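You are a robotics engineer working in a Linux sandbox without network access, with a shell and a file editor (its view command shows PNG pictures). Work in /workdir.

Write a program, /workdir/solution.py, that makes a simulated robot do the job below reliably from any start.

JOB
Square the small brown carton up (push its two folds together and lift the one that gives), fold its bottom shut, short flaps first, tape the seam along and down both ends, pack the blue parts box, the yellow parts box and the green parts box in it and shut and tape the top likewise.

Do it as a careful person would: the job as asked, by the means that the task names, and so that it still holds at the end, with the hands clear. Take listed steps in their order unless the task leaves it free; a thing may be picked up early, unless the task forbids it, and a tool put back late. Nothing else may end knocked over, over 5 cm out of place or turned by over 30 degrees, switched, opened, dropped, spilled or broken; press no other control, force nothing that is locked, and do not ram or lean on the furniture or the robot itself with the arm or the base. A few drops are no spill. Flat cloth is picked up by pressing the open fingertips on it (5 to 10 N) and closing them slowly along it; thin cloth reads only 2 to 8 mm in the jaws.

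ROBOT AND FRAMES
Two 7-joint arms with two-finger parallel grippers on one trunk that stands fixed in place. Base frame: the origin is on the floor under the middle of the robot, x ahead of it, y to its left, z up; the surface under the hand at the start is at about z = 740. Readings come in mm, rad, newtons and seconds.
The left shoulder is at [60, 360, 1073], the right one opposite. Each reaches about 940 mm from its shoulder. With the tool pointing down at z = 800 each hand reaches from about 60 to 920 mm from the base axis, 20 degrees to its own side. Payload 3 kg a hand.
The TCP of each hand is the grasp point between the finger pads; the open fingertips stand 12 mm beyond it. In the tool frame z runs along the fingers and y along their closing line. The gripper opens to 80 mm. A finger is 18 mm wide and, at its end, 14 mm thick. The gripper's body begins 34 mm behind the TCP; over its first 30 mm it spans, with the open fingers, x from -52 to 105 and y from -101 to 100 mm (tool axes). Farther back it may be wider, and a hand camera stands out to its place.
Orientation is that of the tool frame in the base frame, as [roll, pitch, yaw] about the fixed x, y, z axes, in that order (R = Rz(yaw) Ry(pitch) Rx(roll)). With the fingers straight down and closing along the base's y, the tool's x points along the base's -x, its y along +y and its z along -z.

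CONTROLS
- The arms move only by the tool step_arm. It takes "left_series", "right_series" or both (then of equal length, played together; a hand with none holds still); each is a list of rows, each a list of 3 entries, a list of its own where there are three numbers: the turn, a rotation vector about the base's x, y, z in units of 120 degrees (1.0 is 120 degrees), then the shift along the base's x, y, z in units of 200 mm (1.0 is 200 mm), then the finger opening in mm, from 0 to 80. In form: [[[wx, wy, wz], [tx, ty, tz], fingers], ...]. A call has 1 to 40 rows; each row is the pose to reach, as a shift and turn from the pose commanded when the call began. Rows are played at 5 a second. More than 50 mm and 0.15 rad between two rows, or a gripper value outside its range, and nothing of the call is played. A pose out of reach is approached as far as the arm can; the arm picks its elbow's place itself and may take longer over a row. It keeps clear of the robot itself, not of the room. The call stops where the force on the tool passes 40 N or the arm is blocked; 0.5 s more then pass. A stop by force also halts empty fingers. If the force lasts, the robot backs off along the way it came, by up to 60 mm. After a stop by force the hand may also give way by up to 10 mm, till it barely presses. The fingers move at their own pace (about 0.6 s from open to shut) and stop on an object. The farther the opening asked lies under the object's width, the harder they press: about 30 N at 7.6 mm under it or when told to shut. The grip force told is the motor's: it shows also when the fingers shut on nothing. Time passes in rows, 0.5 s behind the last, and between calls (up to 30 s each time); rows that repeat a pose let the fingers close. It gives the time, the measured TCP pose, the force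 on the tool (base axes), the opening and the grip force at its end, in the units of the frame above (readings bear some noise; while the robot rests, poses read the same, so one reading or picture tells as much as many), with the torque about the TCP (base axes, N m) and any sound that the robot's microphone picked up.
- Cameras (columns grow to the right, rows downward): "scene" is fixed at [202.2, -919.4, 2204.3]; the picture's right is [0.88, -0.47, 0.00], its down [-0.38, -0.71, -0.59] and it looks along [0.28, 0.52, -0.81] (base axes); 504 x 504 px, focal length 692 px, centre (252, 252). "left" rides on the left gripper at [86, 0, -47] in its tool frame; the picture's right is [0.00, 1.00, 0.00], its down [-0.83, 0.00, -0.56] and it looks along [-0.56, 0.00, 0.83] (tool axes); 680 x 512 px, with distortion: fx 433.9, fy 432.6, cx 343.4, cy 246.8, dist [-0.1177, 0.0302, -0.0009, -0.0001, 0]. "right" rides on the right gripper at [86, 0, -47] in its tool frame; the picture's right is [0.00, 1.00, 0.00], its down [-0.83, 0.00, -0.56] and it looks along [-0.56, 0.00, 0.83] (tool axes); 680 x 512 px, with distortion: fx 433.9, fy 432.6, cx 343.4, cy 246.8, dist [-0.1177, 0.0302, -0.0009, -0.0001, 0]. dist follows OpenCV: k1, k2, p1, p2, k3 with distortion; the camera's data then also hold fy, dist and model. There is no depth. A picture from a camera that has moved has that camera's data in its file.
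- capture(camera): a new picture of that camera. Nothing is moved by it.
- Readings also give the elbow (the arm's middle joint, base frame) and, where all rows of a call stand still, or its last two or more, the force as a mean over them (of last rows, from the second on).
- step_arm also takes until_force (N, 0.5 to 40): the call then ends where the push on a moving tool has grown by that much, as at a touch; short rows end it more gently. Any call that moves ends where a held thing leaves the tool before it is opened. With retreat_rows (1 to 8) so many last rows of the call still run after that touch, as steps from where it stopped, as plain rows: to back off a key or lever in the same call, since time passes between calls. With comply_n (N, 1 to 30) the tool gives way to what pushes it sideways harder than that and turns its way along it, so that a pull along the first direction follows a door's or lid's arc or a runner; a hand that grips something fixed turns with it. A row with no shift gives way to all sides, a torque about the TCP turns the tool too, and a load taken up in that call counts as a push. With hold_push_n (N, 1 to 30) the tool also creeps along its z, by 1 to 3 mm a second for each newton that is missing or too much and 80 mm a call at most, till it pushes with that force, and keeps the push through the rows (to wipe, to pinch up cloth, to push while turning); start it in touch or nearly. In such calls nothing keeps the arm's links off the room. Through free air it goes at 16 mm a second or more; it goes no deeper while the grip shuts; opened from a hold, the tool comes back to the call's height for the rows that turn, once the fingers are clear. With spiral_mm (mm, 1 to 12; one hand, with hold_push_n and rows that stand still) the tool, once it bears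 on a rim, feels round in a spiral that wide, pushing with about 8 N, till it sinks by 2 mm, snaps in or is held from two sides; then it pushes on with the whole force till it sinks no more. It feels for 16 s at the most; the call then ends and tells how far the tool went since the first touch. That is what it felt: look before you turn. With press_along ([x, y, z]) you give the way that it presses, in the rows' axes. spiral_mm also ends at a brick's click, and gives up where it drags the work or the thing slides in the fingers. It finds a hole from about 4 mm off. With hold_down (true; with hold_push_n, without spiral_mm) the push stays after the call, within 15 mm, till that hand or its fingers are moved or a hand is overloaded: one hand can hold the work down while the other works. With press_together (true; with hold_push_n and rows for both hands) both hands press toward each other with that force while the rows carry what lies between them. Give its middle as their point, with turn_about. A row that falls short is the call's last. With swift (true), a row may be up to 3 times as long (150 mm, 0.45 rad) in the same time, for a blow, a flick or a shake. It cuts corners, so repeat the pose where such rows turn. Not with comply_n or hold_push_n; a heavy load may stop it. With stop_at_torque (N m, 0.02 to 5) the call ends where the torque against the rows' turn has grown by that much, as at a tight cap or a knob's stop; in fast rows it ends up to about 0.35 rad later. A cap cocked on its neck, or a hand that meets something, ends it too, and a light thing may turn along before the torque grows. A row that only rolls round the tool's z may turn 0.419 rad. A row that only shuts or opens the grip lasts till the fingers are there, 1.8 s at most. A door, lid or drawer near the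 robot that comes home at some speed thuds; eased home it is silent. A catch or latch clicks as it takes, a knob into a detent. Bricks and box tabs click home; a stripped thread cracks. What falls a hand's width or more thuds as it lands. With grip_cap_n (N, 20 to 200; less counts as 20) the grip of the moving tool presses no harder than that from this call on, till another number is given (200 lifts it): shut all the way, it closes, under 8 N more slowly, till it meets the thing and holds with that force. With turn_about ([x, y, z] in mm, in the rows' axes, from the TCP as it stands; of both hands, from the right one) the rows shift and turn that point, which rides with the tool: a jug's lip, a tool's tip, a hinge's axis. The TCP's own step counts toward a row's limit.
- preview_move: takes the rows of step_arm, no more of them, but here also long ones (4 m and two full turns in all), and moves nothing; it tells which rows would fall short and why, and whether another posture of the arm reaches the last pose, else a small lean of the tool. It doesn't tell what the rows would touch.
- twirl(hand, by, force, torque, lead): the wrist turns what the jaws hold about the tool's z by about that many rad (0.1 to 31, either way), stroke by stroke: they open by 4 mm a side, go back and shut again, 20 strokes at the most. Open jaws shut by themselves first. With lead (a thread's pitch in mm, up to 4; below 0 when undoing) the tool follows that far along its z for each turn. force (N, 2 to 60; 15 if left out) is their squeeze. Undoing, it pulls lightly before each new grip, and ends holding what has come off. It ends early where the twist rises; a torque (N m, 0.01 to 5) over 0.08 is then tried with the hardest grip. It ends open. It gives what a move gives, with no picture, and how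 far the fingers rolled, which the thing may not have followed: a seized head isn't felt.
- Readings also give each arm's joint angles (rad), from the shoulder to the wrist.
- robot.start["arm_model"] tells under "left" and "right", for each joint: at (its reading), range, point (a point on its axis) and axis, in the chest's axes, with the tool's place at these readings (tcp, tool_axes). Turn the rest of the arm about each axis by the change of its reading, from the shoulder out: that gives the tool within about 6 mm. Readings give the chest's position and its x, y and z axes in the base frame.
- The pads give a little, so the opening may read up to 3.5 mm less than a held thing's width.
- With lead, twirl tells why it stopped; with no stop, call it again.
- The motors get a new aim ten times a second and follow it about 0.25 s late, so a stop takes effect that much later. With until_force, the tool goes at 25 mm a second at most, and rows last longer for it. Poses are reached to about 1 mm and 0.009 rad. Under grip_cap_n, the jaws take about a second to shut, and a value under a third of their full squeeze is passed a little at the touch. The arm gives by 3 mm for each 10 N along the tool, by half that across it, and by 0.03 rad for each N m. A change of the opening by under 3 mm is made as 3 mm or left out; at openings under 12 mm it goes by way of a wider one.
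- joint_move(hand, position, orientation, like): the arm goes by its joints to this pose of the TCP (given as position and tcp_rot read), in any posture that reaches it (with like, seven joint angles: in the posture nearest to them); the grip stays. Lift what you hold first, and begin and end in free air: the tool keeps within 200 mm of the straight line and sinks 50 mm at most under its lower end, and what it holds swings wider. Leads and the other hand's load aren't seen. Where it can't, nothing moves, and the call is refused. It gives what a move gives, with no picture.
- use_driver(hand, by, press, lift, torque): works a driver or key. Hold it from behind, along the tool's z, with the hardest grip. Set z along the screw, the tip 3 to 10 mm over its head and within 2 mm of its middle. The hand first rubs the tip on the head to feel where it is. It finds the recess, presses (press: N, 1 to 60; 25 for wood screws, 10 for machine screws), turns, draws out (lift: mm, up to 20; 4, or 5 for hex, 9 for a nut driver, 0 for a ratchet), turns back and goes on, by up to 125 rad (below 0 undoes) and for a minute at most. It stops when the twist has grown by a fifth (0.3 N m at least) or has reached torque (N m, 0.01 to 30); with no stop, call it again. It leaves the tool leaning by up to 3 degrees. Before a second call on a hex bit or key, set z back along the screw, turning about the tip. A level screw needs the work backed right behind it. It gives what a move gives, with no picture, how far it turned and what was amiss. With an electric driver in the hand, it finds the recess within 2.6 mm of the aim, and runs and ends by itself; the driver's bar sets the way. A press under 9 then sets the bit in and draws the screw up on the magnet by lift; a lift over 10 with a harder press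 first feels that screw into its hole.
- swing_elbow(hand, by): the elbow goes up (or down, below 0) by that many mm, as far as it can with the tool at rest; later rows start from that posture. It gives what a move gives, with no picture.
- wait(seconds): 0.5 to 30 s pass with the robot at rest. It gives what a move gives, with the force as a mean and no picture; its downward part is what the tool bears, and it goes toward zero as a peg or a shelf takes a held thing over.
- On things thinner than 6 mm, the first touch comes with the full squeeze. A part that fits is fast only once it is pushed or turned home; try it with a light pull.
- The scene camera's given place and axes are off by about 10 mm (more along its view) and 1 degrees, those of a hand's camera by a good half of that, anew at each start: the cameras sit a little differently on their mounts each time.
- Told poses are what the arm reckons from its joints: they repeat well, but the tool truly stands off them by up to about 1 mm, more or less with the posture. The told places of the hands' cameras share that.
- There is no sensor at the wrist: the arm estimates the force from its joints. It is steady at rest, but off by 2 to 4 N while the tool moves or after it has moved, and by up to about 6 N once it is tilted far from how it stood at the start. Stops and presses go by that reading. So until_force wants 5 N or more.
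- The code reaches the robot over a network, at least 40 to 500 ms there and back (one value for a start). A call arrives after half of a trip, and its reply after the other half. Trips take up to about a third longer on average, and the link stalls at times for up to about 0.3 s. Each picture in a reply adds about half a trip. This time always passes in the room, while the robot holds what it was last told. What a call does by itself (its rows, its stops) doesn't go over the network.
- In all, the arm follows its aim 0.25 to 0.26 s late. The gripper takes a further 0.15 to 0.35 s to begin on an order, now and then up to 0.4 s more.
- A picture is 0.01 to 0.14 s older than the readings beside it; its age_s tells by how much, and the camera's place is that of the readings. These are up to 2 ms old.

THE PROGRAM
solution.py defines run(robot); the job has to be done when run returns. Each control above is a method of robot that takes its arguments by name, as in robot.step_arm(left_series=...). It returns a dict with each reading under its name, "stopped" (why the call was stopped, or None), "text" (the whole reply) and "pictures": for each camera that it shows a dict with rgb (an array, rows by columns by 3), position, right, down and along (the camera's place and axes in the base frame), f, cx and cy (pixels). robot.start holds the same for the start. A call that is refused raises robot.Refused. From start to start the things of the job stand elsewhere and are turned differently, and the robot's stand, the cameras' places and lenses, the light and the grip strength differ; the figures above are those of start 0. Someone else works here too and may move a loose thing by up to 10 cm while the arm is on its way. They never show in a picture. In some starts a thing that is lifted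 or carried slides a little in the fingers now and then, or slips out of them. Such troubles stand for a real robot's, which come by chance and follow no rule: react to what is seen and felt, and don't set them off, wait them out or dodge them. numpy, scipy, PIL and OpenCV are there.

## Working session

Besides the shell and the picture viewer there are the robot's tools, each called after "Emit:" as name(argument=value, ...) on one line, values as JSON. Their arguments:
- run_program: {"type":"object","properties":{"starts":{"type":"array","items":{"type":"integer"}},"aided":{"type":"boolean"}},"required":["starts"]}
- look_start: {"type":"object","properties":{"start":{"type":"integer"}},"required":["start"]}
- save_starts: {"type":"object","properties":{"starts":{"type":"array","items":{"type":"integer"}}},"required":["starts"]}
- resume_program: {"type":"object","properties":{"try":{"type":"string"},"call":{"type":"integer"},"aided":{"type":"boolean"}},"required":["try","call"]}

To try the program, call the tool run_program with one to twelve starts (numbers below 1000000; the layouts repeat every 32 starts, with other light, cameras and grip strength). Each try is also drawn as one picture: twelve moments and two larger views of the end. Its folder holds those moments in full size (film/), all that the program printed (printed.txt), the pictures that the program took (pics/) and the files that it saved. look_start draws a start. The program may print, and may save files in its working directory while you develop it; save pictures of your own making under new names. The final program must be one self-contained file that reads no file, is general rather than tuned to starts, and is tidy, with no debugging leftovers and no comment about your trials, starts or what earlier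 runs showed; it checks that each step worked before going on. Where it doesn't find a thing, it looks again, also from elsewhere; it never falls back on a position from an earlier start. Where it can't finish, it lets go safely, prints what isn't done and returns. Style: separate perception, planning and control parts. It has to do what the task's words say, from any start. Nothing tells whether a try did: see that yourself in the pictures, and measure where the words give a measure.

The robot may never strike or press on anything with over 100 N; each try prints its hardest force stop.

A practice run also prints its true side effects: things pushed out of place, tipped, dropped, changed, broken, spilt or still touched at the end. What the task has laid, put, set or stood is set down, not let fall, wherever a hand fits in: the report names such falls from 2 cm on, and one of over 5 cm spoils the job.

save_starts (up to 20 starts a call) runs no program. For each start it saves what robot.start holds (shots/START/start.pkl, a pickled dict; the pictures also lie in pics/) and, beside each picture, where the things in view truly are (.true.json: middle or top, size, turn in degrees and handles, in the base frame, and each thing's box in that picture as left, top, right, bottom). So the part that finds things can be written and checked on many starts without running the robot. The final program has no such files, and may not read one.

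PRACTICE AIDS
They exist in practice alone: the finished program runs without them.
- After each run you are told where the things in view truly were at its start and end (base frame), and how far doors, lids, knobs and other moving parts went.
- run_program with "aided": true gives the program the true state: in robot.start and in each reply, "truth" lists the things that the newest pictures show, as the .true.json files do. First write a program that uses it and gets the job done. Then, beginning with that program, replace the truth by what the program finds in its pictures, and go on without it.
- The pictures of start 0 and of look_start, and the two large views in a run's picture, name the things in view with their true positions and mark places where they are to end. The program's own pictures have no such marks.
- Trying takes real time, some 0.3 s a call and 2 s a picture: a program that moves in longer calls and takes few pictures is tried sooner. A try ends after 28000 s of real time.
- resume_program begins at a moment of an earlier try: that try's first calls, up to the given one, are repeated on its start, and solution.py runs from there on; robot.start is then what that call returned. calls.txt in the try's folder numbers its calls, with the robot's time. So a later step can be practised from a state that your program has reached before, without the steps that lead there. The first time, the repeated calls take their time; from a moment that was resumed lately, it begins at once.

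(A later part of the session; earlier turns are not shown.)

```bash
cd /workdir; sed -n 331,620p src/3_see.py
```

```text
            def misses(own):
                points = spots_in(self.model(*own), self.EDGE_SPOTS).reshape(-1, 3)
                return np.concatenate([weight * (np.sum(view.project(points[index]) * normals, 1) - goal)
                                       for view, index, normals, goal, weight in matches] + [(own - start) / spread])

            values = least_squares(misses, values, loss='cauchy', x_scale=spread, max_nfev=8).x
        return values

    def agreement(self, values):
        """How well the stuff ends at the model's outline, from 0 to 1, and how long a piece of outline shows."""
        blocks, sums = self.whole(*values), np.zeros((2, 2))
        for view, votes, shrink in zip(self.views, self.votes, self.shrinks):
            inside = view.silhouette(blocks, shrink)
            grown = lambda mask, by: cv2.dilate(mask, np.ones((2 * by + 1, 2 * by + 1), np.uint8))
            bands = (grown(1 - inside, 2) - grown(1 - inside, 1), 1), (grown(inside, 2) - grown(inside, 1), -1)
            sums += [(np.sum(band * (sign * votes > 0.1)), np.sum(band * (np.abs(votes) > 0.1))) for band, sign in bands]
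        return (sums[:, 0] / (sums[:, 1] + 1)).min(), sums[:, 1].min() * self.grain


def disc_blocks(middle, radius, z):
    return [placed([block(radius * cos(15), radius * sin(15), z)], middle, turn(30 * k * Z))[0] for k in range(6)]


HANDLE_BLOCK = block((-114, 13), 9.5, 13.5)
GUN_PARTS = {'red': [HANDLE_BLOCK, *disc_blocks(GUN_HUB, 35.7, (22, 24))], 'gun': [HANDLE_BLOCK, *disc_blocks(GUN_HUB, 55.5, 24)]}


def gun_blocks(gun, stuff):
    """The gun's red parts, which are its handle and the hub of its roll; or its handle and the whole roll."""
    return placed(GUN_PARTS[stuff], gun.p, gun.R @ gun.tilt)


def carton_values(carton):
    return vec(*carton.p[:2], carton.yaw, carton.opening, *carton.flaps)


def carton_model(height):
    return lying_blocks if height == TABLE else lambda *values: standing_blocks(height, *values)


def carton_fitter(views, carton):
    return Fitter(carton_model(carton.p[2]), views, ('card', 'tape', 'red', *COLOURS), carton.p, 3.5, solid=-1)


def looseness(carton):
    """How far off the opening and the flaps' angles may be: a flap that has been bent rests anywhere, unless it is held shut."""
    if carton.opening < 10:
        return np.full(5, 0.01)
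    return np.append(3, np.select([carton.flaps < 15, carton.flaps == 90], [2, 0.01], 10))


def fit_carton(views, guess, loose=None):
    """How well the carton fits near a guess, and the carton as it fits best, or None."""
    fitter, start = carton_fitter(views, guess), carton_values(guess)
    loose, found = looseness(guess) if loose is None else np.maximum(loose, 0.01), [(0, None)]
    spread = vec(6, 6, 2, *np.minimum(loose, 4))
    for place, yaw, count in ((8, 3, 48), (35, 8, 90), (70, 14, 150), (70, 25, 240)):
        values = fitter.refine(fitter.search(start, [place, place, yaw, *loose], 14, count), spread, (10, 6))
        for flap in 4 + np.flatnonzero(loose[1:] > 5):
            choices = np.arange(-12, 95, 3.0)
            values = fitter.scan(values, flap, choices[np.abs(choices - start[flap]) < 2.5 * loose[flap - 3]])
        values = fitter.polish(values, spread, 5)
        share, length = fitter.agreement(values)
        score = share + fitter.support(values, 2).mean()
        INFO.append((place, round(float(share), 2), int(length), round(float(score - share), 2)))
        if length > 250 and share > 0.75 and score > 1.4:
            found.append((score, Carton((*values[:2], guess.p[2]), values[2], values[3], values[4:])))
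            if score > (1.5 if guess.opening < 10 else 1.68):
                break
    return max(found, key=lambda entry: entry[0])


def middle_of_card(views):
    """The middle of the part of the table that most views show to have the colour of card."""
    spots = np.array([(x, y, TABLE) for x in range(500, 920, 10) for y in range(-700, 500, 10)], float)
    votes = sum(view.shows(spots) * (view.read(view.likeness('card'), view.project(spots)[:, None])[:, 0] - 0.6) for view in views)
    return np.median(spots[votes >= 0.3 * votes.max()], 0) if votes.max() > 0 else spots.mean(0)


def find_carton(views, last, bottom_taped):
    """The carton in any state that it may have got into since it was last seen, or None."""
    lies = last if last and last.p[2] == TABLE else Frame(middle_of_card(views) - (LEFT_FOLD + RIGHT_FOLD) / 2 * Y, 0)
    flat = Carton(lies.p, lies.yaw, 2)
    if last is None:
        guesses = [(flat, None)]
    elif bottom_taped:
        guesses = [(Carton((*last.p[:2], RIM_BOTTOM_UP), last.yaw, 88, [90] * 4), None), (Carton((*last.p[:2], RIM_UPRIGHT), last.yaw, 88), None),
                   (Carton((*last.p[:2], RIM_UPRIGHT), last.yaw, 88, [45] * 4), [3] + [25] * 4)]
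    else:
        guesses = [(flat, None), (Carton(flat.p, flat.yaw, 60, (0, 20, 0, 0)), (25, 2, 20, 2, 2))]
        if last.p[2] > TABLE:
            guesses = [(Carton(last.p, last.yaw, 86, [45] * 4), [4] + [25] * 4)] + guesses
    found = [(0, None)]
    for guess, loose in [(last, None)] * (last is not None) + guesses:
        found.append(fit_carton(best_views(views, guess.points((0, -80 * (guess.p[2] == TABLE), 0)), 4), guess, loose))
        if found[-1][0] > 1.72:
            break
    return max(found, key=lambda entry: entry[0])[1]


def carton_stays(views, carton):
    """Whether these views, which may be too close to fit it by, have the carton where it was."""
    share, length = carton_fitter(views, carton).agreement(carton_values(carton))
    INFO.append((round(float(share), 2), int(length)))
    return share > 0.5 or length < 60


def tape_shows(views, carton, spots):
    """Whether the colour at all these spots of the seam is that of tape, between card on both sides."""
    across = np.array([-46, -12, 12, 46])[:, None, None] * X
    points, seen, taped = carton.points(spots + across), False, False
    for view in views:
        shown = view.shows(points.reshape(-1, 3)).reshape(4, -1).all(0)
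        orange = view.read(cv2.GaussianBlur(2 * view.shades[..., 1] + view.shades[..., 2], None, 1.5), view.project(points))
        contrast = orange[1:3].min(0) - orange[::3].max(0)
        seen, taped = seen | shown, taped | shown & (contrast > 0.12)
        INFO.append((int(shown.sum()), int(100 * contrast[shown].min(initial=9)), int(100 * contrast[shown].max(initial=-9))))
    return seen.mean() > 0.6 and taped[seen].all()


def patches(views, stuff, height, least):
    """Where on the table the views show patches of a stuff, taken to lie at this height and to cover `least` mm²."""
    spots = []
    for view in views:
        mask = cv2.morphologyEx((view.likeness(stuff) > 0.5) * view.clear, cv2.MORPH_CLOSE, np.ones((15, 15), np.uint8))
        _, _, stats, middles = cv2.connectedComponentsWithStats(mask)
        places = view.onto(middles[1:], height)
        areas = stats[1:, cv2.CC_STAT_AREA] * (view.depth(places) / view.f) ** 2
        spots += [(area, place) for area, place in zip(areas, places) if area > least and 470 < place[0] < 1010 and abs(place[1]) < 900]
    kept = []
    for _, place in sorted(spots, key=lambda spot: -spot[0]):
        if all(np.linalg.norm(place - other) > 35 for other in kept):
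            kept.append(place)
    return kept[:8]


def lies_in(views, colour, carton):
    """Whether views from above show the parts box of this colour on the carton's floor."""
    return any((np.abs(carton.local(place)[:2]) < (HALF_WIDTH, HALF_LENGTH)).all() for place in patches(views, colour, TABLE + 45, 1000))


def best_views(views, place, count):
    """The views that have a place nearest to their middle."""
    near = [view for view in views if view.shows(place + 30 * np.array([X, -X, Y, -Y])).any()]
    return sorted(near, key=lambda view: np.linalg.norm(view.project(place) - view.centre + (0, 50)))[:count]


BOX_LIES = (BOX, BOX[[0, 2, 1]], BOX[[1, 2, 0]])


def box_near(views, colour, guess, yaw_known=True):
    """How well the parts box of this colour fits near a guess, and the box as it fits best, or None.

    Its height is left a little free, since a close view shows up the least error of the camera's place.
    """
    top, stuffs = vec(*guess.p[:2], TABLE + guess.size[2]), [colour, *(set(COLOURS) - {colour}), 'card']
    fitter = Fitter(lambda *values: box_blocks(guess.size, *values), best_views(views, top, 4), stuffs, top, 1.5)
    if not fitter.views:
        return 0, None
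    rough = [fitter.search((*top[:2], guess.yaw, 0), (5, 5, 4, 0), 6, 30)] if yaw_known else [
        fitter.search((*top[:2], yaw, 0), (14, 14, 20, 0), 7, 30) for yaw in (0, 60, 120)]
    values = fitter.polish(fitter.refine(max(rough, key=fitter.cover), (4, 4, 3, 1), (12,)), (4, 4, 3, 1), 2)
    (share, length), support = fitter.agreement(values), fitter.support(values, 2).mean()
    INFO.append((round(float(share), 2), int(length), round(float(support), 2), round(float(values[3]), 1)))
    if length < 90 or share < 0.5 or share + 2 * support < 2.45 or abs(values[3]) > 9:
        return 0, None
    return share + 2 * support - 0.02 * abs(values[3]), Box((*values[:2], TABLE), values[2], guess.size)


def find_box(views, colour):
    """The parts box of this colour wherever several views show it, on its base, side or end; or None."""
    found = [(0, None)]
    for size in BOX_LIES:
        found += [box_near(views, colour, Box(place, 0, size), False) for place in patches(views, colour, TABLE + 0.75 * size[2], 700)]
        if max(score for score, _ in found) > 2.65:
            break
    return max(found, key=lambda entry: entry[0])[1]


def gun_near(views, guess):
    """How well the tape gun fits near a guess, and the gun as it fits best, or None."""
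    stuff, near = 'gun' if guess.edge else 'red', best_views(views, guess.p, 4)
    if not near:
        return 0, None
    model = lambda x, y, yaw: gun_blocks(Gun((x, y), yaw, guess.edge), stuff)
    values = Fitter(model, near, (stuff, 'card'), guess.p, 3.5).search((*guess.p[:2], guess.yaw), (20, 20, 12), 9, 48)
    fitter = Fitter(model, near, (stuff, 'card'), guess.p, 1.5)
    values = fitter.search(values, (2, 2, 1), 8, 36)
    share, length = fitter.agreement(values)
    INFO.append((guess.edge, round(float(share), 2), int(length)))
    fits = length > 180 and share > (0.7 if guess.edge else 0.8)
    return (share, Gun(values, 40 + wrap(values[2] - 40), guess.edge)) if fits else (0, None)


def find_gun(views):
    """The tape gun wherever these views show it, on its plate or on an edge; or None."""
    found = [(0, None)]
    for edge, place, yaw, off in itertools.product(GUN_LIES, patches(views, 'red', TABLE + 45, 1200), (0, 60, -60, 180, 120, -120), (-50, 75)):
        if off < 0 or not edge:
            found.append(gun_near(views, Gun(place - off * vec(cos(yaw), sin(yaw), 0), yaw, edge)))
            if found[-1][0] > 0.88:
                break
    return max(found, key=lambda entry: entry[0])[1]


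HANDLE_ROWS, HANDLE_BRIM = np.arange(70, 371, 20), -9.0


def handle_widths(view):
    """How many pixels wide the held gun's handle is in some rows of that hand's view."""
    red, middle = cv2.GaussianBlur(view.tint()[..., 0], None, 1.5)[HANDLE_ROWS] > 0.38, view.SIZE[0] // 2
    return sum(np.cumprod(half, 1).sum(1) for half in (red[:, middle:], red[:, middle - 1::-1]))


def gun_sag(view, hand, widths):
    """By what angle and how far the gun has sagged since its handle showed these widths, or None.

    The handle looks wider where it has come nearer to the camera. Right at the lens it tells nothing.
    """
    now = handle_widths(view)
    whole = (now > 60) & (now < 600)
    if whole.sum() < 5:
        return None
    eye = (view.p - hand.p) @ hand.R
    rays = view.rays(np.column_stack([np.full(len(now), view.centre[0]), HANDLE_ROWS])[whole]) @ view.R.T @ hand.R
    brim = eye + rays * (HANDLE_BRIM - eye[2]) / rays[:, 2:] * (widths[whole] / now[whole])[:, None]
    slope, height = np.polyfit(brim[:, 0], brim[:, 2], 1)
    angle, drop = -np.degrees(np.arctan(slope)), height - HANDLE_BRIM
    return (angle, drop) if -4 < angle < 25 and -4 < drop < 20 else None


def map_clutter(views, known):
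    """Which cells of the map are not bare table, leaving out the things whose blocks are known and their shadows."""
    cells = np.dstack([*(MAP_ORIGIN[:, None, None] + MAP_CELL * np.indices(MAP_SHAPE)), np.full(MAP_SHAPE, TABLE)])
    seen, bare, behind = np.zeros((3, *MAP_SHAPE), np.float32)
    for view in views:
        tint, light = cv2.GaussianBlur(view.tint(), None, 1.5), view.shades[..., 0]
        plain = (np.abs(tint) < (0.06, 0.085)).all(2) & (np.abs(light - cv2.GaussianBlur(light, None, 4)) < 0.06)
        covered = cv2.dilate(view.silhouette(known), np.ones((11, 11), np.uint8))
        read = lambda mask: view.read(mask.astype(np.float32), view.project(cells)) > 0.5
        shown = read(view.clear) & (view.depth(cells) > 50) & (view.depth(cells) < 650)
        seen += shown & ~read(covered)
        bare += shown & ~read(covered) & read(plain)
        behind += shown & read(covered)
    taken = (np.where(seen > 0, bare < 0.34 * seen, behind == 0) & (cells[..., 0] > BRINK + 10)).astype(np.uint8)
    for change in (cv2.MORPH_CLOSE, cv2.MORPH_OPEN):
        taken = cv2.morphologyEx(taken, change, np.ones((3, 3), np.uint8))
    labels = cv2.connectedComponents(taken)[1]
    apart = map_distances([hull(corners) for corners in spots_in(known, UNIT_CORNERS)]) > 30
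    return (taken > 0) & np.isin(labels, labels[apart])


class Eyes:
    """Takes pictures with the hands' cameras."""

    def __init__(self, robot, arms):
        self.robot, self.arms = robot, arms
        self.cameras, self.calibrated = {hand: Camera() for hand in HANDS}, False

    def look(self, *hands, load=()):
        """A view from each of these hands. `load` are the blocks of what is carried."""
        views = []
        for hand in hands:
            blocks = [hand_blocks(self.arms.measured(other), self.arms.gap(other), other == hand) for other in HANDS]
            picture = self.robot.capture(camera=hand)['pictures'][hand]
            views.append(View(picture, self.cameras[hand], np.concatenate([*blocks, *load])))
        return views

    def checked(self, views):
        """The same views once the cameras are calibrated, which the first ones of the table serve for."""
        if not self.calibrated:
            self.calibrated = calibrate(views, list(self.cameras.values()))
            views = [View(*view.source) for view in views]
        return views
```

```bash
cd /workdir; cat src/4_plan.py
```

```text
# ======================================================================================
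# Planning
# ======================================================================================

SHOULDERS = {'left': vec(60, 360, 0), 'right': vec(60, -360, 0)}
SHOULDER_HEIGHT, ARM_LENGTH, WRIST_BEHIND, WRIST_BESIDE = 1073.0, 715.0, 207.0, 88.0
# How far from its shoulder a hand works with ease on the table.
UPRIGHT_REACH, LEANING_REACH = 778.0, 850.0
STATION_XY, STATION_YAW = (670.0, -210.0), 80.0
PARKED = {'left': Pose((480, 380, 1080), spin=-20), 'right': Pose((450, -560, 1080))}
PARKED_JOINTS = {'left': (0.0, -0.39, -0.04, 2.46, -0.02, 1.08, -0.38), 'right': (-0.47, -0.34, 0.0, 2.41, 0.0, 1.07, -0.47)}


# Poses of the left and the right hand from which the whole table is seen, and shifts of them for another look.
SURVEY = [(Pose((500, 110, 1080)), Pose((500, -260, 1080))),
          (Pose((560, 40, 1030), spin=25), Pose((520, -520, 1080), spin=10)),
          (Pose((520, 280, 1070), spin=-30), Pose((600, -340, 1040), spin=-50)),
          (Pose((640, 240, 1060), spin=-85), Pose((650, -520, 1060), spin=75)),
          (Pose.leaning((690, 170, 1040), -30, 15, -140), Pose.leaning((720, -420, 1040), 20, 15, 135)),
          (Pose.leaning((690, 90, 1050), 0, 34, -180), Pose.leaning((690, -300, 1050), 0, 34, 180))]
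SURVEY_SHIFTS = (vec(0, 0, 0), vec(-30, -90, 30), vec(-10, 90, 10))


def within_reach(hand, pose, shifts):
    """Whether the arm gets to a pose that is moved by each of these shifts."""
    axis = pose.R[:, 2]
    back = SHOULDERS[hand] + SHOULDER_HEIGHT * Z - (pose.p + shifts - WRIST_BEHIND * axis)
    return np.hypot(back @ axis, np.linalg.norm(np.cross(back, axis), axis=-1) - WRIST_BESIDE) < ARM_LENGTH


def station(rim, opening=88, flaps=(0, 0, 0, 0)):
    return Carton((*STATION_XY, rim), STATION_YAW, opening, flaps)


def headroom(carton):
    """The height from which on a hand, and a parts box in it, pass over the carton."""
    if carton.p[2] == TABLE:
        return TABLE + 160 + 90 * sin(carton.opening)
    return carton.p[2] + 155


# The gun as discs (middle, radius, height), and where the right hand comes near it (x, y, height of its underside).
GUN_DISCS = [(GUN_HUB, 58, 54), (vec(178, -33, 0), 16, 54)] + [(x * X, 10, 43) for x in range(-114, 14, 12)]
SQUARING_ZONES = [((-95, 115), (-345, -280), 50), ((-20, 40), (-422, -345), 45), ((-30, 50), (-335, -290), 0)]
CLAMP_ZONES = [((-200, -80), (-35, 35), 20)]


def gun_room(gun, frame, zones):
    """How much room the lying gun leaves to some zones of a frame."""
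    gaps = []
    for (middle, radius, height), (x, y, underside) in itertools.product(GUN_DISCS, zones):
        if height > underside:
            spot, (low, high) = frame.local(gun.points(middle))[:2], np.transpose([x, y])
            gaps.append(np.linalg.norm(spot - np.clip(spot, low, high)) - radius)
    return min(gaps)


def gun_in_reach(gun):
    """The place nearest to the gun's at which the right hand can take it from straight above."""
    out = (gun.p - SHOULDERS['right']) * (1, 1, 0)
    excess = np.linalg.norm(out) - UPRIGHT_REACH
    return gun if excess < 0 else Gun(gun.p - (excess + 14) * unit(out), gun.yaw, gun.edge)


def gun_rest(home):
    """Where to keep the gun while it is still needed: near its home, in reach, and out of the way of turning the carton over."""
    places = [gun_in_reach(Gun(home.p - aside * Y, home.yaw)) for aside in range(0, 121, 15)]
    return next((place for place in places if gun_room(place, station(RIM_UPRIGHT), CLAMP_ZONES) > 15), places[-1])


def handle_pose(gun, back, above=0.0):
    """The right hand's pose on the gun's handle, `back` from the usual place."""
    return gun.pose(gun.tilt @ (-back * X) + above * Z)


def tipping_way(gun, back):
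    """The right hand's poses that roll a gun from its edge toward its plate, till it would go on by itself."""
    pivot = vec(0, 29 * gun.edge, TABLE - gun.p[2])
    arm = gun.local(handle_pose(gun, back).p) - pivot
    return [gun.pose(pivot + turn(-angle * gun.edge * X) @ arm + angle / 5 * Z, -90 * gun.edge, angle) for angle in range(6, 37, 6)]


def squaring_place(flat, gun):
    """Where the flat carton has to lie: its bottom flaps out over the table's edge, its right fold clear of the gun."""
    hinge = flat.points((-WALL_HEIGHT / 2, LEFT_FOLD, 0))[0]
    if 570 < hinge < 600 and abs(flat.yaw) < 7 and -310 < flat.p[1] < 20 and gun_room(gun, flat, SQUARING_ZONES) > 7:
        return flat
    places = [Frame((588 + WALL_HEIGHT / 2, y, TABLE), 0) for y in range(-300, 11, 10)]
    return min(places, key=lambda place: abs(place.p[1] - flat.p[1]) + 20 * max(16 - gun_room(gun, place, SQUARING_ZONES), 0))


def beyond(start, goal, extra):
    """A frame a little past the goal, to make up for what the arm and the fingertips give."""
    return Frame(goal.p + extra * unit(goal.p - start.p), goal.yaw + 0.4 * extra * np.clip(goal.yaw - start.yaw, -1, 1))


def slide_pose(flat, above):
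    """The right hand's pose with its open fingers on the middle of the flat carton."""
    return flat.pose((0, -85, 13.3 + above), by=TIP)


def squaring_pose(flat, angle):
    """The right hand's pose that keeps the right fold pressed in while the tube is open by `angle`."""
    inward = np.interp(angle, [2, 8, 12, 30, 41, 60, 90], [15, 15, 11, 11, 6, 5, 5])
    down = np.interp(angle, [2, 41, 90], [3.3, 4, 7])
    return flat.pose((10, -131 - SHORT_WALL * cos(angle) + inward, 18.9 + SHORT_WALL * sin(angle) - down), spin=90)


def stop_pose(flat, angle):
    """The left hand's pose that backs the left fold, giving room to the rising wall."""
    room = max(0, np.interp(angle, [60, 90], [43, 48]) - 49 / np.tan(np.radians(angle)))
    return flat.pose((-10, LEFT_FOLD + 6 + room, np.interp(angle, [50, 60], [13.4, 15])), -90, 1.5, -90)


def prop_pose(lying, angle, clear=0.0):
    """The left hand's pose that folds the lying tube's left bottom flap in by `angle`."""
    hinge = vec(-WALL_HEIGHT / 2, HALF_LENGTH, 61)
    face = hinge + 60 * vec(-cos(angle), -sin(angle), 0) + clear * vec(-sin(angle), cos(angle), 0)
    return lying.pose(face + 14 * Y, 0, 86, -180, by=TIP)


def pinch_pose(centre, pitch, yaw, back=0.0):
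    """The left hand's pose on the back bottom flap of a tube that is pitched from standing to lying."""
    grasp = vec(HALF_WIDTH, 50, WALL_HEIGHT / 2 + LONG_HINGE + FLAP - 23 + back)
    return Pose.leaning(centre + turn(yaw * Z) @ turn(-pitch * Y) @ grasp, yaw, pitch, yaw - 90)


def watch_pose(carton, hand):
    """A pose from which the hand's camera sees the standing carton's flaps and one of its long walls."""
    return carton.pose((280, 20, 210), -180, 70, 0) if hand == 'left' else carton.pose((-135, 0, 265), 0, 55, -180)


def short_flap_pose(carton, end, angle, above=0.0):
    """The right hand's pose with its shut fingers on the edge of a short flap."""
    if angle <= 90:
        reach = FLAP + above - np.interp(angle, [15, 40, 60], [4, 1, 0])
        along, up = reach * sin(angle), reach * cos(angle) + CARD / 2 * sin(angle)
    else:
        along, up = (FLAP - 14) * sin(angle) + 14, (FLAP - 14) * cos(angle) + CARD / 2
    return carton.pose((-25, end * (HALF_LENGTH - along), up), 0, 10, -180, by=TIP_FAR_SIDE)


def short_hold_pose(carton, up):
    """The right hand's pose with an open finger on each short flap, leaning clear of the left long flap."""
    return carton.pose((-11, 0, up + CARD / 2), 0, 28, -180, by=TIP_FAR_SIDE)


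def long_flap_pose(carton, side, angle, above=0.0):
    """The left hand's pose with its shut fingers on the edge of a long flap, at the near end."""
    reach = FLAP + above - np.interp(angle, [15, 40, 60], [5, 2, 0])
    across = HALF_WIDTH - (reach - 4) * sin(angle)
    up = LONG_HINGE + reach * cos(angle) + CARD / 2 * sin(angle)
    return carton.pose((side * across, 95, up), -90, 70, -270, by=TIP_FAR_SIDE)


def long_hold_pose(carton, up):
    """The left hand's pose with an open finger on each long flap, at the near end."""
    return carton.pose((0, 88, up + LONG_HINGE + CARD / 2), -90, 70, -270, by=TIP_FAR_SIDE)


def side_hold_pose(carton, up):
    """The left hand's pose on the shut left flap, beside the way of the gun."""
    return carton.pose((62, 30, up + LONG_HINGE + CARD / 2), -180, 55, -180, by=TIP_CAMERA_SIDE)


# The roller's way: its middle along the seam and up, and the slope of the gun's handle. It leads
# up the far wall, along the seam and down the near wall, and swings wide of the two corners.
# On the walls it goes ever deeper, which keeps the push up as the handle turns in the jaws.
GUN_WAITS = Pose((580, -500, 1000))
TAPE_START = (-158, -62, 86)
UP_FAR_WALL = [(-128, -62, 86), (-121, -34, 86), (-116, -6, 86)]
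OVER_FAR_CORNER = [(-134, -1, 87), (-134, 14, 89), (-126, 22, 90), (-114, 22, 90), (-114, 15, 90)]
SEAM_MIDDLE, SEAM_END = (0, 15, 90), (121, 15, 90)
OVER_NEAR_CORNER = [(131, 21, 88), (144, 19, 80), (146, 10, 45), (144, -2, 30)]
DOWN_NEAR_WALL = [(130, -4, 22), (127, -30, 22), (124, -54, 22)]
TEAR_OFF = [(160, -56, 45), (215, -40, 72)]
# How far the arm gives when the roller bears on the seam as it should.
SEAM_GIVE = 5.6
# The most that the hand leans to make up for a gun that has sagged in the fingers.
MOST_SAG = 15.0


class GunHold:
    """How the gun sits in the right hand: how wide its handle looked when it was taken, its sag and its shift."""

    def __init__(self, widths, along):
        self.widths, self.sag, self.shift = widths, 0.0, along * X

    def hand_poses(self, *poses):
        """The poses that bring the gun to where these would, if it sat just as it should."""
        axes = [pose.R @ turn(-self.sag * Y) for pose in poses]
        return [Pose.from_matrix(pose.p - R @ self.shift, R, pose.spin) for pose, R in zip(poses, axes)]


SEAM_SPOTS = np.array([(0, y, LONG_HINGE + CARD) for y in range(-110, 111, 10)], float)


def tail_spots(end):
    return np.array([(0, end * (HALF_LENGTH + CARD / 2), -down) for down in range(8, 45, 4)], float)


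def tail_view_way(carton, end):
    """The right hand's way to where its camera sees the tape on an end wall."""
    if end > 0:
        return [Pose((600, -400, 1100), spin=20), Pose((470, -220, 1080)), carton.pose((0, HALF_LENGTH + 84, 50), -90, 25, -90)]
    return [Pose((640, -380, 1100), spin=40), carton.pose((0, -HALF_LENGTH, 140), spin=90), carton.pose((0, -HALF_LENGTH, 36), spin=90)]


def gun_way(carton, marks):
    """The right hand's poses that take the gun's roller through these marks."""
    spots = [vec(*marks[0])]
    for a, b in zip(np.array(marks, float), np.array(marks[1:], float)):
        count = int(np.ceil(max(np.linalg.norm(b[:2] - a[:2]) / (4 if max(a[1], b[1]) < 10 else 7), abs(b[2] - a[2]) / 4)))
        spots += list(np.linspace(a, b, count + 1)[1:])
    return [carton.pose((0, along, up), 0, 90, -90 - slope, by=ROLLER) for along, up, slope in spots]


CLAMP_DEPTH, CLAMP_LEAN, CLAMP_SQUEEZE = 75.0, 78.0, 9.0


def clamp_poses(centre, yaw, rolled, clear, lean):
    """Both hands' poses on the long walls of a carton that has been rolled over by `rolled`.

    Leaning hands bear on the upper edges of their fingertips.
    """
    frame, wall = Frame(centre, yaw), HALF_WIDTH + CARD / 2 + clear
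    by, up = (TIP, 0) if lean == 90 else (TIP_CAMERA_SIDE if rolled > 90 else TIP_FAR_SIDE, 9)
    return {'left': frame.pose((wall, 0, up), -180, lean, -180 + rolled, by=by),
            'right': frame.pose((-wall, 0, up), 0, lean, -rolled, by=by)}


def together(steps):
    return {hand: [step[hand] for step in steps] for hand in HANDS}


GRASP_DEPTH, GRASP_OFFSET = 7.0, 7.0
HAND_MIDDLE = 26.5


def grasp_pose(box, spin, above=0.0):
    return Pose(box.p + (box.size[2] - GRASP_DEPTH + above) * Z - GRASP_OFFSET * vec(-cos(spin), -sin(spin), 0), spin=spin)


# How far along the seam, and with what roll, the hand gets to either end of the carton that it
# nearly fills. Rolled toward the far end, the forearm would soon meet the near flap.
PACKING = {1: (26.0, 14.0), -1: (-18.0, -3.0), 0: (0.0, 2.0)}


def packing_pose(carton, height, along, roll):
    """The right hand's pose in the open carton; `height` is over the table."""
    return carton.pose((HAND_MIDDLE, along, TABLE + height - carton.p[2]), 90, roll, 0)


def inside_view_pose(carton):
    return carton.pose((50, 0, 215), 180, 18, 0)


MIDDLE_SPIN = {'left': -59.0, 'right': 59.0}


def drag_poses(hand, box):
    """The poses with the shut fingers on top of a box, the handiest first.

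    The hand leans away from its shoulder, no more than its fingertips still grip at, and presses as
    near to the middle as it can. Where there is no room for that, it stands upright with any spin.
    """
    out, top = box.p - SHOULDERS[hand], box.size[2] * Z
    lean, nearest = np.interp(np.hypot(*out[:2]), [740, 880], [8, 42]), np.maximum(box.size / 2 - (17, 22, 99), 0) * -np.sign(out @ box.R)
    for share in np.linspace(0, 1, 9):
        yield Frame(box.points(share * nearest), heading(out)).pose(top, 0, lean, np.copysign(180, MIDDLE_SPIN[hand]), by=TIP_FAR_SIDE)
    for spin in sorted(range(-140, 141, 14), key=abs):
        yield Pose(box.p + top + TIP, spin=heading(out) + MIDDLE_SPIN[hand] + spin)


STEP_COSTS = vec(0, 1, 2, 5, 6)
HAND_OUTLINE = np.array([(x, side * y, 0) for x, y in ((-105, 30), (-70, 30), (-29, 102), (29, 102), (52, 45), (0, 60))
                         for side in (1, -1)], float) + GRASP_OFFSET * X
LEANING_OUTLINE = np.array([(x, y, 0) for x in (-20, 60, 140, 220) for y in (-102, 0, 102)], float)
FINGER_MARKS = np.array([(x, side * y, 0) for x in (-16, 0, 16) for y in (35, 46) for side in (1, -1)], float)


class Room:
    """How far places on the table are from a set of outlines."""

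    def __init__(self, outlines, taken=None):
        self.distance = map_distances(outlines, taken)

    def around(self, places, yaws, shape):
        """The room left round the points of a shape that is put at each place with each yaw."""
        c, s = cos(yaws)[..., None], sin(yaws)[..., None]
        turned = np.stack([c * shape[:, 0] - s * shape[:, 1], s * shape[:, 0] + c * shape[:, 1]], -1)
        cells = np.clip(map_cells(places[..., None, :2] + turned), 0, np.subtract(MAP_SHAPE, 1))
        return self.distance[cells[..., 0], cells[..., 1]].min(-1)


class BoxPlanner:
    """Finds the fewest drags and lifts that get the parts boxes to where the hands can take them.

    `lying` and `standing` are the outlines of what is low and what is tall on the table now,
    `needed` those of the room that later steps need, and `later` that of the carton to be packed.
    """

    def __init__(self, clutter, lying, standing, needed, later):
        behind, brink = rectangle((905, 1200), 900), rectangle((0, BRINK), 900)
        self.clutter, self.fixed = clutter, [*lying, *standing, brink]
        self.tall, self.tall_later = Room([*standing, behind]), Room([later, behind])
        self.upright, self.upright_later = Room(standing), Room([later])
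        self.needed, self.known = Room(needed), {}
        self.places = np.array([(x, y, TABLE) for x in range(584, 880, 12) for y in range(-150, 340, 12)], float)

    def spins(self, hand, places, yaws, tall):
        """The spin with which the hand can take a box from above; not a number where it cannot."""
        out = places - SHOULDERS[hand]
        middle = heading(out) + MIDDLE_SPIN[hand]
        first = middle + wrap(yaws - middle, 180)
        spins = np.full(np.shape(first), np.nan)
        for spin in (first - np.copysign(180, first - middle), first):
            fits = (abs(spin - middle) < 148) & (tall.around(places, spin, HAND_OUTLINE) > 10)
            spins = np.where(fits & (np.hypot(out[..., 0], out[..., 1]) < UPRIGHT_REACH), spin, spins)
        return spins

    def drag_fits(self, hand, pose, shifts):
        """Whether the hand can have this pose on top of a box, moved by each of the shifts."""
        room, outline = (self.upright, LEANING_OUTLINE) if pose.swing.any() else (self.tall, HAND_OUTLINE)
        return within_reach(hand, pose, shifts) & (room.around(pose.p + shifts, np.array(pose.spin), outline) > 9)

    def drag_pose(self, hand, box):
        """The pose in which the hand drags this box, or None."""
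        key = hand, *box.p, box.yaw
            self.known[key] = next((pose for pose in drag_poses(hand, box) if self.drag_fits(hand, pose, 0)), None)

    def steps_left(self, places, yaws, size):
        """How many more moves a box at each place needs before the right hand can pack it; over 2 if it cannot stay there."""
        can = lambda hand, tall: ~np.isnan(self.spins(hand, places, yaws, tall))
        aside = self.needed.around(places, yaws, over_rectangle(*size[:2] / 2)) > 4
        out = (places - SHOULDERS['left'])[..., :2]
        near = (np.linalg.norm(out, axis=-1) < LEANING_REACH) & (self.upright_later.around(places, heading(-out), LEANING_OUTLINE) > 15)
        return np.select([aside & can('right', self.tall_later), aside & can('left', self.tall_later), aside & near,
                          can('left', self.tall) | can('right', self.tall)], [0, 1, 2, 3], 4)

    def room(self, boxes, colour):
        clutter = self.clutter & (Room([boxes[colour].outline()]).distance > 6)
        return Room(self.fixed + [box.outline() for other, box in boxes.items() if other != colour], clutter)

    def fingers_fit(self, boxes, colour):
        box = boxes[colour]
        others = Room([other.outline() for name, other in boxes.items() if name != colour], self.clutter)
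        return others.around(box.p, np.array(box.yaw), FINGER_MARKS) > 4

    def need(self, boxes, colour):
        box = boxes[colour]
        steps = int(self.steps_left(box.p, np.array(box.yaw), box.size))
        return steps if self.fingers_fit(boxes, colour) else max(steps, 2)

    def prospects(self, yaw, size):
        """For a box with this yaw at each of the places: the steps left, and the hands that can put it there."""
        key = round(yaw), size[1]
            yaws = np.full(len(self.places), yaw)
            shifted = [self.places + 8 * way for way in (X, -X, Y, -Y)]
            self.known[key] = (np.max([self.steps_left(places, yaws, size) for places in shifted], 0),
                               {hand: ~np.isnan(self.spins(hand, self.places, yaws, self.tall)) for hand in HANDS})

    def some_move(self, boxes, colour, liking):
        """The best move of one box, as (cost, kind, hand, the box afterwards), given a liking for one direction."""
        box, room, places = boxes[colour], self.room(boxes, colour), self.places
        outline = over_rectangle(*box.size[:2] / 2)
        takers = [hand for hand in HANDS if not np.isnan(self.spins(hand, box.p, np.array(box.yaw), self.tall))]
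        options = []
        if takers and self.fingers_fit(boxes, colour):
            options += [('lift', hand, yaw, self.prospects(yaw, box.size)[1][hand])
                       for hand in takers for yaw in np.arange(0.0, 180, 30)]
        else:
            shifts = np.linspace(0.1, 1, 8)[:, None, None] * (places - box.p)
            squeeze = min(9, room.around(box.p, np.array(box.yaw), outline) - 3)
            free = room.around(box.p + shifts, np.array(box.yaw), outline).min(0) > max(squeeze, 1)
            options += [('drag', hand, box.yaw, free & self.drag_fits(hand, self.drag_pose(hand, box), shifts).all(0))
                        for hand in HANDS if self.drag_pose(hand, box)]
        found = []
        for kind, hand, yaw, fits in options:
            gaps = room.around(places, np.array(yaw), outline)
            cost = np.where(fits & (gaps > 11), np.interp(gaps, [11, 25, 45], [1.9, 1.25, 1]), np.inf)
            cramped = room.around(places, np.array(yaw), FINGER_MARKS) < 8
            rank = cost + STEP_COSTS[self.prospects(yaw, box.size)[0]] + cramped + (places - box.p) @ liking
            best = rank.argmin()
            found.append((rank[best], (cost[best], kind, hand, Box(places[best], yaw, box.size))))
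        rank, move = min(found, key=lambda entry: entry[0], default=(np.inf, None))
        return move if np.isfinite(rank) else None

    def plan(self, boxes, allowed):
        """Moves, as (colour, kind, hand, box), after which no box needs more steps than it is allowed."""
        dice, best, least = np.random.default_rng(0), None, 18.0
        for attempt in range(400):
            state, moves, spent = dict(boxes), [], 0.0
            for _ in range(12):
                needs = {colour: self.need(state, colour) for colour in state}
                over = [colour for colour, most in allowed.items() if needs[colour] > most]
                if not over and spent + 0.9 * sum(needs.values()) < least:
                    best, least = moves, spent + 0.9 * sum(needs.values())
                if not over or spent + len(over) > least:
                    break
                colour = dice.choice(over if dice.random() < 0.65 else list(state))
                move = self.some_move(state, colour, np.append(dice.normal(0, dice.choice([1 / 300, 1 / 60]), 2), 0))
                if move:
                    state[colour], spent = move[3], spent + move[0]
                    moves.append((colour, *move[1:]))
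            if best is not None and attempt >= 20 * len(best):
                break
        if best is None:
            raise Trouble('there is no way to get the parts boxes within reach')
        return best


def footprint(carton, margin):
    return carton.points(rectangle(HALF_WIDTH + margin, HALF_LENGTH + margin))


def clamp_room(carton):
    """The room beside the carton that the left hand needs to turn it over."""
    return carton.points(rectangle((HALF_WIDTH + 35, HALF_WIDTH + 112), 36))


def clearing_planner(clutter, flat, place):
    """The planner for the time when the carton still lies flat, and is to be squared up at `place`."""
    outline, carton = rectangle(138, (RIGHT_FOLD, LEFT_FOLD)), station(RIM_BOTTOM_UP)
    needed = [hull(flat.points(outline), place.points(outline)), place.points(rectangle((-250, 25), (0, 190))),
              place.points(rectangle((0, 150), (0, 150))), footprint(carton, 30), clamp_room(carton.moved((-5, -14, 0)))]
    return BoxPlanner(clutter, [flat.points(outline)], [], needed, footprint(carton, 8))


def turning_planner(clutter, carton):
    goal = station(RIM_UPRIGHT)
    needed = [clamp_room(carton), hull(footprint(carton, 15), footprint(goal, 15))]
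    return BoxPlanner(clutter, [], [footprint(carton, 4)], needed, footprint(goal, 8))


def packing_planner(clutter, carton):
    return BoxPlanner(clutter, [], [footprint(carton, 4)], [], footprint(carton, 4))
```

```bash
cd /workdir; cp -r src dev/src_ctx12; cat dev/ed.py; grep -n '.\{121,\}' src/*.py | grep -v INFO | cut -d: -f1,2 | tr '\n' ' '; cat dev/harness2.py | head -150
```

```text
class ed:
    def __init__(s,name): s.p='/workdir/'+(name if '/' in name else 'src/'+name+'.py'); s.s=open(s.p).read()
    def __enter__(s): return s
    def __exit__(s,t,*a):
        if t is None: open(s.p,'w').write(s.s)
    def rep(s,a,b,n=1):
        assert s.s.count(a)==n,(s.s.count(a),a); s.s=s.s.replace(a,b)
    def between(s,a,b,new):
        i=s.s.index(a); j=s.s.index(b,i) if b else len(s.s); s.s=s.s[:i]+new+s.s[j:]
src/1_base.py:185 src/2_ctrl.py:73 src/3_see.py:56 src/3_see.py:179 src/3_see.py:188 src/3_see.py:189 src/3_see.py:193 src/3_see.py:233 src/3_see.py:235 src/3_see.py:266 src/3_see.py:269 src/3_see.py:275 src/3_see.py:290 src/3_see.py:327 src/3_see.py:330 src/3_see.py:347 src/3_see.py:356 src/3_see.py:377 src/3_see.py:407 src/3_see.py:418 src/3_see.py:445 src/3_see.py:460 src/3_see.py:470 src/3_see.py:505 src/3_see.py:529 src/4_plan.py:13 src/4_plan.py:68 src/4_plan.py:82 src/4_plan.py:91 src/4_plan.py:207 src/4_plan.py:208 src/4_plan.py:215 src/4_plan.py:243 src/4_plan.py:270 src/4_plan.py:272 src/4_plan.py:337 src/4_plan.py:341 src/4_plan.py:432 src/5_job.py:62 src/5_job.py:68 src/5_job.py:125 src/5_job.py:134 src/5_job.py:214 src/5_job.py:216 src/5_job.py:292 src/5_job.py:335 src/5_job.py:455 src/5_job.py:465 src/5_job.py:472 src/5_job.py:507 src/5_job.py:509 src/5_job.py:515 src/5_job.py:518 src/5_job.py:521 src/5_job.py:526 src/5_job.py:538 src/5_job.py:549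 src/5_job.py:596 src/5_job.py:608 src/5_job.py:642 import builtins, sys, traceback
_log = None
def print(*a, **k):
    global _log
    if _log is None: _log = open('log.txt', 'w')
    builtins.print(*a, file=_log, flush=True)
    if a and str(a[0]).startswith(('Trouble', 'Not done', 'Done', '!')): builtins.print(f'[{ST["n"]}]', str(' '.join(map(str, a)))[:230])
ST = dict(n=0, last={}, hist={}, sounds='')
class Counted:
    def __init__(s, robot): s.robot = robot
    def __getattr__(s, k):
        v = getattr(s.robot, k)
        if k in ('start', 'Refused') or not callable(v): return v
        def f(**kw):
            r = v(**kw); ST['n'] += 1
            if k == 'capture': r['pictures'][kw['camera']]['truth'] = r.get('truth')
            return r
        return f
def caller():
    f = sys._getframe(2); names = []
    while f:
        if f.f_code.co_qualname.startswith('Job.') and f.f_code.co_name not in ('run', '<lambda>', '<genexpr>'): names.append((f.f_code.co_name, f.f_lineno))
        f = f.f_back
    return names or [('?', 0)]
def wrapm(cls, name):
    def deco(g):
        old = getattr(cls, name); setattr(cls, name, lambda s, *a, **k: g(old, s, *a, **k))
    return deco
Arms.force = lambda s, hand: np.array(s.reading[hand + '_contact_force'], float)
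@wrapm(Arms, '_play')
def _(old, a, rows, options):
    c = caller()
    try: return old(a, rows, options)
    finally:
        job = ST['job']; R = job.carton.R if job.carton else np.eye(3); heard = a.reading.get('heard') or ''
        big = [h for h in HANDS if h in rows and (np.abs(a.lag(h)).max() > 1.6 or np.abs(a.force(h)).max() > 5.5)]
        if big or heard or a.reading['stopped'] or c[0][0] in ('grip', 'roll'):
            print(f"  [{ST['n']}] {c[0][0]}:{c[0][1]}", *[f"| {h[0]} lag{a.lag(h) @ R} F{a.force(h) @ R} g{a.gap(h):.1f}" for h in rows], heard, str(a.reading['stopped'] or '')[:60],
                  f"j4={a.joints('right')[3]:.2f}" if c[0][0] == 'roll' else '')
        for x in a.reading.get('truth') or []:
            for h in rows:
                if x['name'].endswith(('parts box', 'tape gun')) and 15 < a.gap(h) < 56 and a.opening[h] == 0:
                    m = a.measured(h); p = (np.array(x['centre'], float) - m.p) @ m.R
                    if np.linalg.norm(p) < (45 if 'box' in x['name'] else 140): print(f"    [{ST['n']}] inhand {c[0][0]} {x['name'][:5]} c{p}", f"h{(np.array(x['handles'][0]) - m.p) @ m.R}" if x.get('handles') else '', f"tilt {x.get('tilt')} g{a.gap(h):.1f} z{m.p[2]:.0f}")
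        if 'left the tool' in str(a.reading['stopped']): print('! slip at', [a.measured(h).p.round() for h in rows], c[:2], heard)
        if 'thud' in str(heard): print('! thud in', c[:2])
@wrapm(Eyes, 'look')
def _(old, e, *hands, **k):
    views = old(e, *hands, **k); c = caller(); tag = next((n for n, _ in c if n not in ('see_carton', 'check_carton', 'see_box', 'approach', 'look_inside', 'see_gun', 'find_gun_near')), '?').replace('_', '') + ('C' if c[0][0] == 'check_carton' else '')
    for i, (h, v) in enumerate(zip(hands, views)):
        n = ST['n'] - len(hands) + i + 1; v.name = f'v{n:03d}_{tag}_{h[0]}'
        pickle.dump(dict(pic=v.source[0], way=v.source[2], truth=v.source[0]['truth'], cam=h, tag=tag, reading={k: x for k, x in e.arms.reading.items() if k.startswith(('left', 'right'))}), open(v.name + '.pkl', 'wb'))
    for name, x in truths(views).items():
        if name.endswith(('parts box', 'tape gun')):
            p = np.array(x['centre'], float); held = [h for h in HANDS if np.linalg.norm(e.arms.measured(h).p - p) < (40 if 'box' in name else 120) and 15 < e.arms.gap(h) < 56]
            if held:
                m = e.arms.measured(held[0]); print(f"    HELD {tag} {name[:5]} c{(p - m.p) @ m.R}", f"h{(np.array(x['handles'][0]) - m.p) @ m.R}" if x.get('handles') else '', f"tilt {x.get('tilt')} g{e.arms.gap(held[0]):.1f}"); ST['last'].pop(name, None)
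            else:
                if name in ST['last'] and np.linalg.norm(p - ST['last'][name]) > 15 and not (tag == 'dragbox' and c[0][0] == 'see_box' and c[1][0] != 'approach') and p[2] < 765.5 + 20 * ('gun' in name) and name.split()[0] in (*ST['job'].boxes, 'red') and tag not in ('pack', 'releasegun'):
                    print(f"! moved {name[:6]} {ST['last'][name]} -> {p} tilt {x.get('tilt')} in {tag}")
                ST['last'][name] = p
    return views
def truths(views): return things_of([dict(truth=v.source[0].get('truth')) for v in views])
def info(): r = INFO[:]; INFO.clear(); return r if len(r) < 5 else r[:2] + [f'{len(r)} more']
def wrapf(g):
    old = globals()[g.__name__[1:]]
    def f(*a, **k):
        t = time.time(); r = old(*a, **k); g(r, time.time() - t, *a, **k); return r
    globals()[g.__name__[1:]] = f
@wrapf
def _fit_carton(r, t, views, guess, loose=None):
    c = r[1]; T = truths(views); rim = guess.p[2]; err = ''
    if c is not None and T:
        f = true_front(T) if rim == TABLE else true_standing(T, c)
        op = next((T[k]['now'] for k in ('C left wall', 'C right wall') if k in T), np.nan); fl = np.array([T.get(f"C {w} {'top' if rim == RIM_UPRIGHT else 'bottom'} flap", {}).get('now', np.nan) for w in ('front', 'left', 'back', 'right')])
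        if rim == RIM_UPRIGHT: fl = fl[[0, 3, 2, 1]]; op = 180 - op
        if f is not None:
            e = np.r_[f.local(c.p)[:2], c.yaw - f.yaw, c.opening - op]; err = f"err{e} {(c.flaps - fl).round()}" + (' BAD' if np.abs(e[:3]).max() > 4 else '')
    print(f"    [{ST['n']}] CARTON {caller()[0][0]}", 'None' if c is None else f'{c.p} {c.yaw:.1f} op{c.opening:.1f} {c.flaps.round()}', err, *info(), f'{t:.1f}s', flaps_text(T) if c is None else '')
def inner(): return any(sys._getframe(k).f_code.co_name in ('find_box', 'find_gun') for k in (3, 4))
def say_box(b, t, views, colour):
    x = truths(views).get(colour + ' parts box'); e = b and x and np.r_[b.p[:2] - x['centre'][:2], wrap(b.yaw - x['yaw'], 180)]
    print(f"    [{ST['n']}] BOX {colour}", b and f'{b.p} {b.yaw:.0f} {b.size[2]:.0f}', 'err', e, 'BAD' * bool(e is not None and np.abs(e).max() > 4), *info(), f'{t:.1f}s', x and b is None and (x['centre'], x['tilt']) or '')
def say_gun(g, t, views):
    T = truths(views); x = true_gun(T); print(f"    [{ST['n']}] GUN", fr(g), g and g.edge, 'err', g and x and np.r_[x.local(g.p)[:2], g.yaw - x.yaw], *info(), f'{t:.1f}s', x and T['red tape gun']['tilt'] > 2 and T['red tape gun'] or '')
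@wrapf
def _box_near(r, t, views, colour, *a):
    if not inner(): say_box(r[1], t, views, colour)
@wrapf
def _find_box(b, t, views, colour): say_box(b, t, views, colour)
@wrapf
def _gun_near(r, t, views, guess):
    if not inner(): say_gun(r[1], t, views)
@wrapf
def _find_gun(g, t, views): say_gun(g, t, views)
@wrapf
def _carton_stays(r, t, views, carton):
    T = truths(views); f = true_front(T) if carton.p[2] == TABLE else true_standing(T, carton)
    print(f"    [{ST['n']}] STAYS {caller()[1][0]}", r, *info(), 'off', f and f.local(carton.p)[:2])
@wrapf
def _tape_shows(r, t, *a): print(f"    [{ST['n']}] TAPE {r:.2f}", *info())
@wrapf
def _calibrate(r, t, views, cams): print('CALIB', r, [(c.mount, c.cast.round(2).tolist()) for c in cams], f'{t:.1f}s')
@wrapf
def _map_clutter(r, t, *a): cv2.imwrite('clutter.png', (255 - 150 * r[::-1, ::-1]).astype(np.uint8))
@wrapm(BoxPlanner, 'plan')
def _(old, p, boxes, allowed):
    t = time.time(); r = old(p, boxes, allowed)
    if r: print('  PLAN', [(str(m[0]), m[1], m[2], m[3].p[:2].round().tolist(), round(m[3].yaw)) for m in r], f'{time.time() - t:.1f}s')
    return r
def enc(v):
    if isinstance(v, (Pose, Frame, Camera, GunHold)): return ('obj', type(v).__name__, dict(v.__dict__))
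    if isinstance(v, dict): return {k: enc(x) for k, x in v.items()}
    return set(v) if isinstance(v, set) else v
def dec(v):
    if isinstance(v, tuple) and v and isinstance(v[0], str) and v[0] == 'obj':
        o = object.__new__(globals()[v[1]]); o.__dict__.update(v[2])
        if v[1] == 'Frame': o = Gun(o.p, o.yaw)
        if v[1] == 'Box': o.size = next(s for s in BOX_LIES if (s == o.size).all())
        return o
    return {k: dec(x) for k, x in v.items()} if isinstance(v, dict) else v
@wrapm(Job, 'next_step')
def _(old, job):
    step = old(job); name = step.__name__ if step else 'end'
    ST['hist'][ST['n']] = enc(dict(aim=job.arms.aim, opening=dict(job.arms.opening), job={k: v for k, v in job.__dict__.items() if k not in ('arms', 'eyes', 'put_down')}, eyes={k: v for k, v in job.eyes.__dict__.items() if k not in ('robot', 'arms')}))
    pickle.dump(ST['hist'], open('state.pkl', 'wb'))
    print(f"== {name} @{ST['n']} t={job.arms.reading['t']:.0f}")
    ST['count'] = ST.get('count', 0) + (name in STOP)
    if name in STOP and ST['count'] >= int(os.environ.get('X', STOPN)): raise SystemExit
    return step
def run(robot):
    job = ST['job'] = Job(Counted(robot))
    if RESUME:
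        import glob
        ST['n'] = RESUME[1]; hist = pickle.load(open(glob.glob(f'/workdir/runs/{RESUME[0]}*/state.pkl')[0], 'rb')); ST['hist'] = {n: v for n, v in hist.items() if n <= RESUME[1]}
        st = dec(hist[RESUME[1]]); job.arms.aim, job.arms.opening = st['aim'], st['opening']; job.__dict__.update(st['job']); job.eyes.__dict__.update(st['eyes'])
    try: globals().get('experiment', Job.run)(job)
    except SystemExit: print('! stopped')
    except Exception: print('! ' + traceback.format_exc()[-220:]); print(traceback.format_exc())
@wrapf
def _gun_sag(r, t, view, hand, widths):
    g = truths([view]).get('red tape gun'); tr = ''
    if g:
        c, h = [(np.array(p, float) - hand.p) @ hand.R for p in (g['centre'], g['handles'][0])]
        tr = f'true {np.degrees(np.arctan2(c[2] - h[2], h[0] - c[0])):.1f} {h[2] + (c[2] - h[2]) * h[0] / (h[0] - c[0]):.1f} x{(c[0] + h[0]) / 2 - 7.6:.1f}'
    print(f"    [{ST['n']}] SAG {r and np.array(r)} x{ST['job'].gun_hold.shift[0]:.1f}", tr)
```

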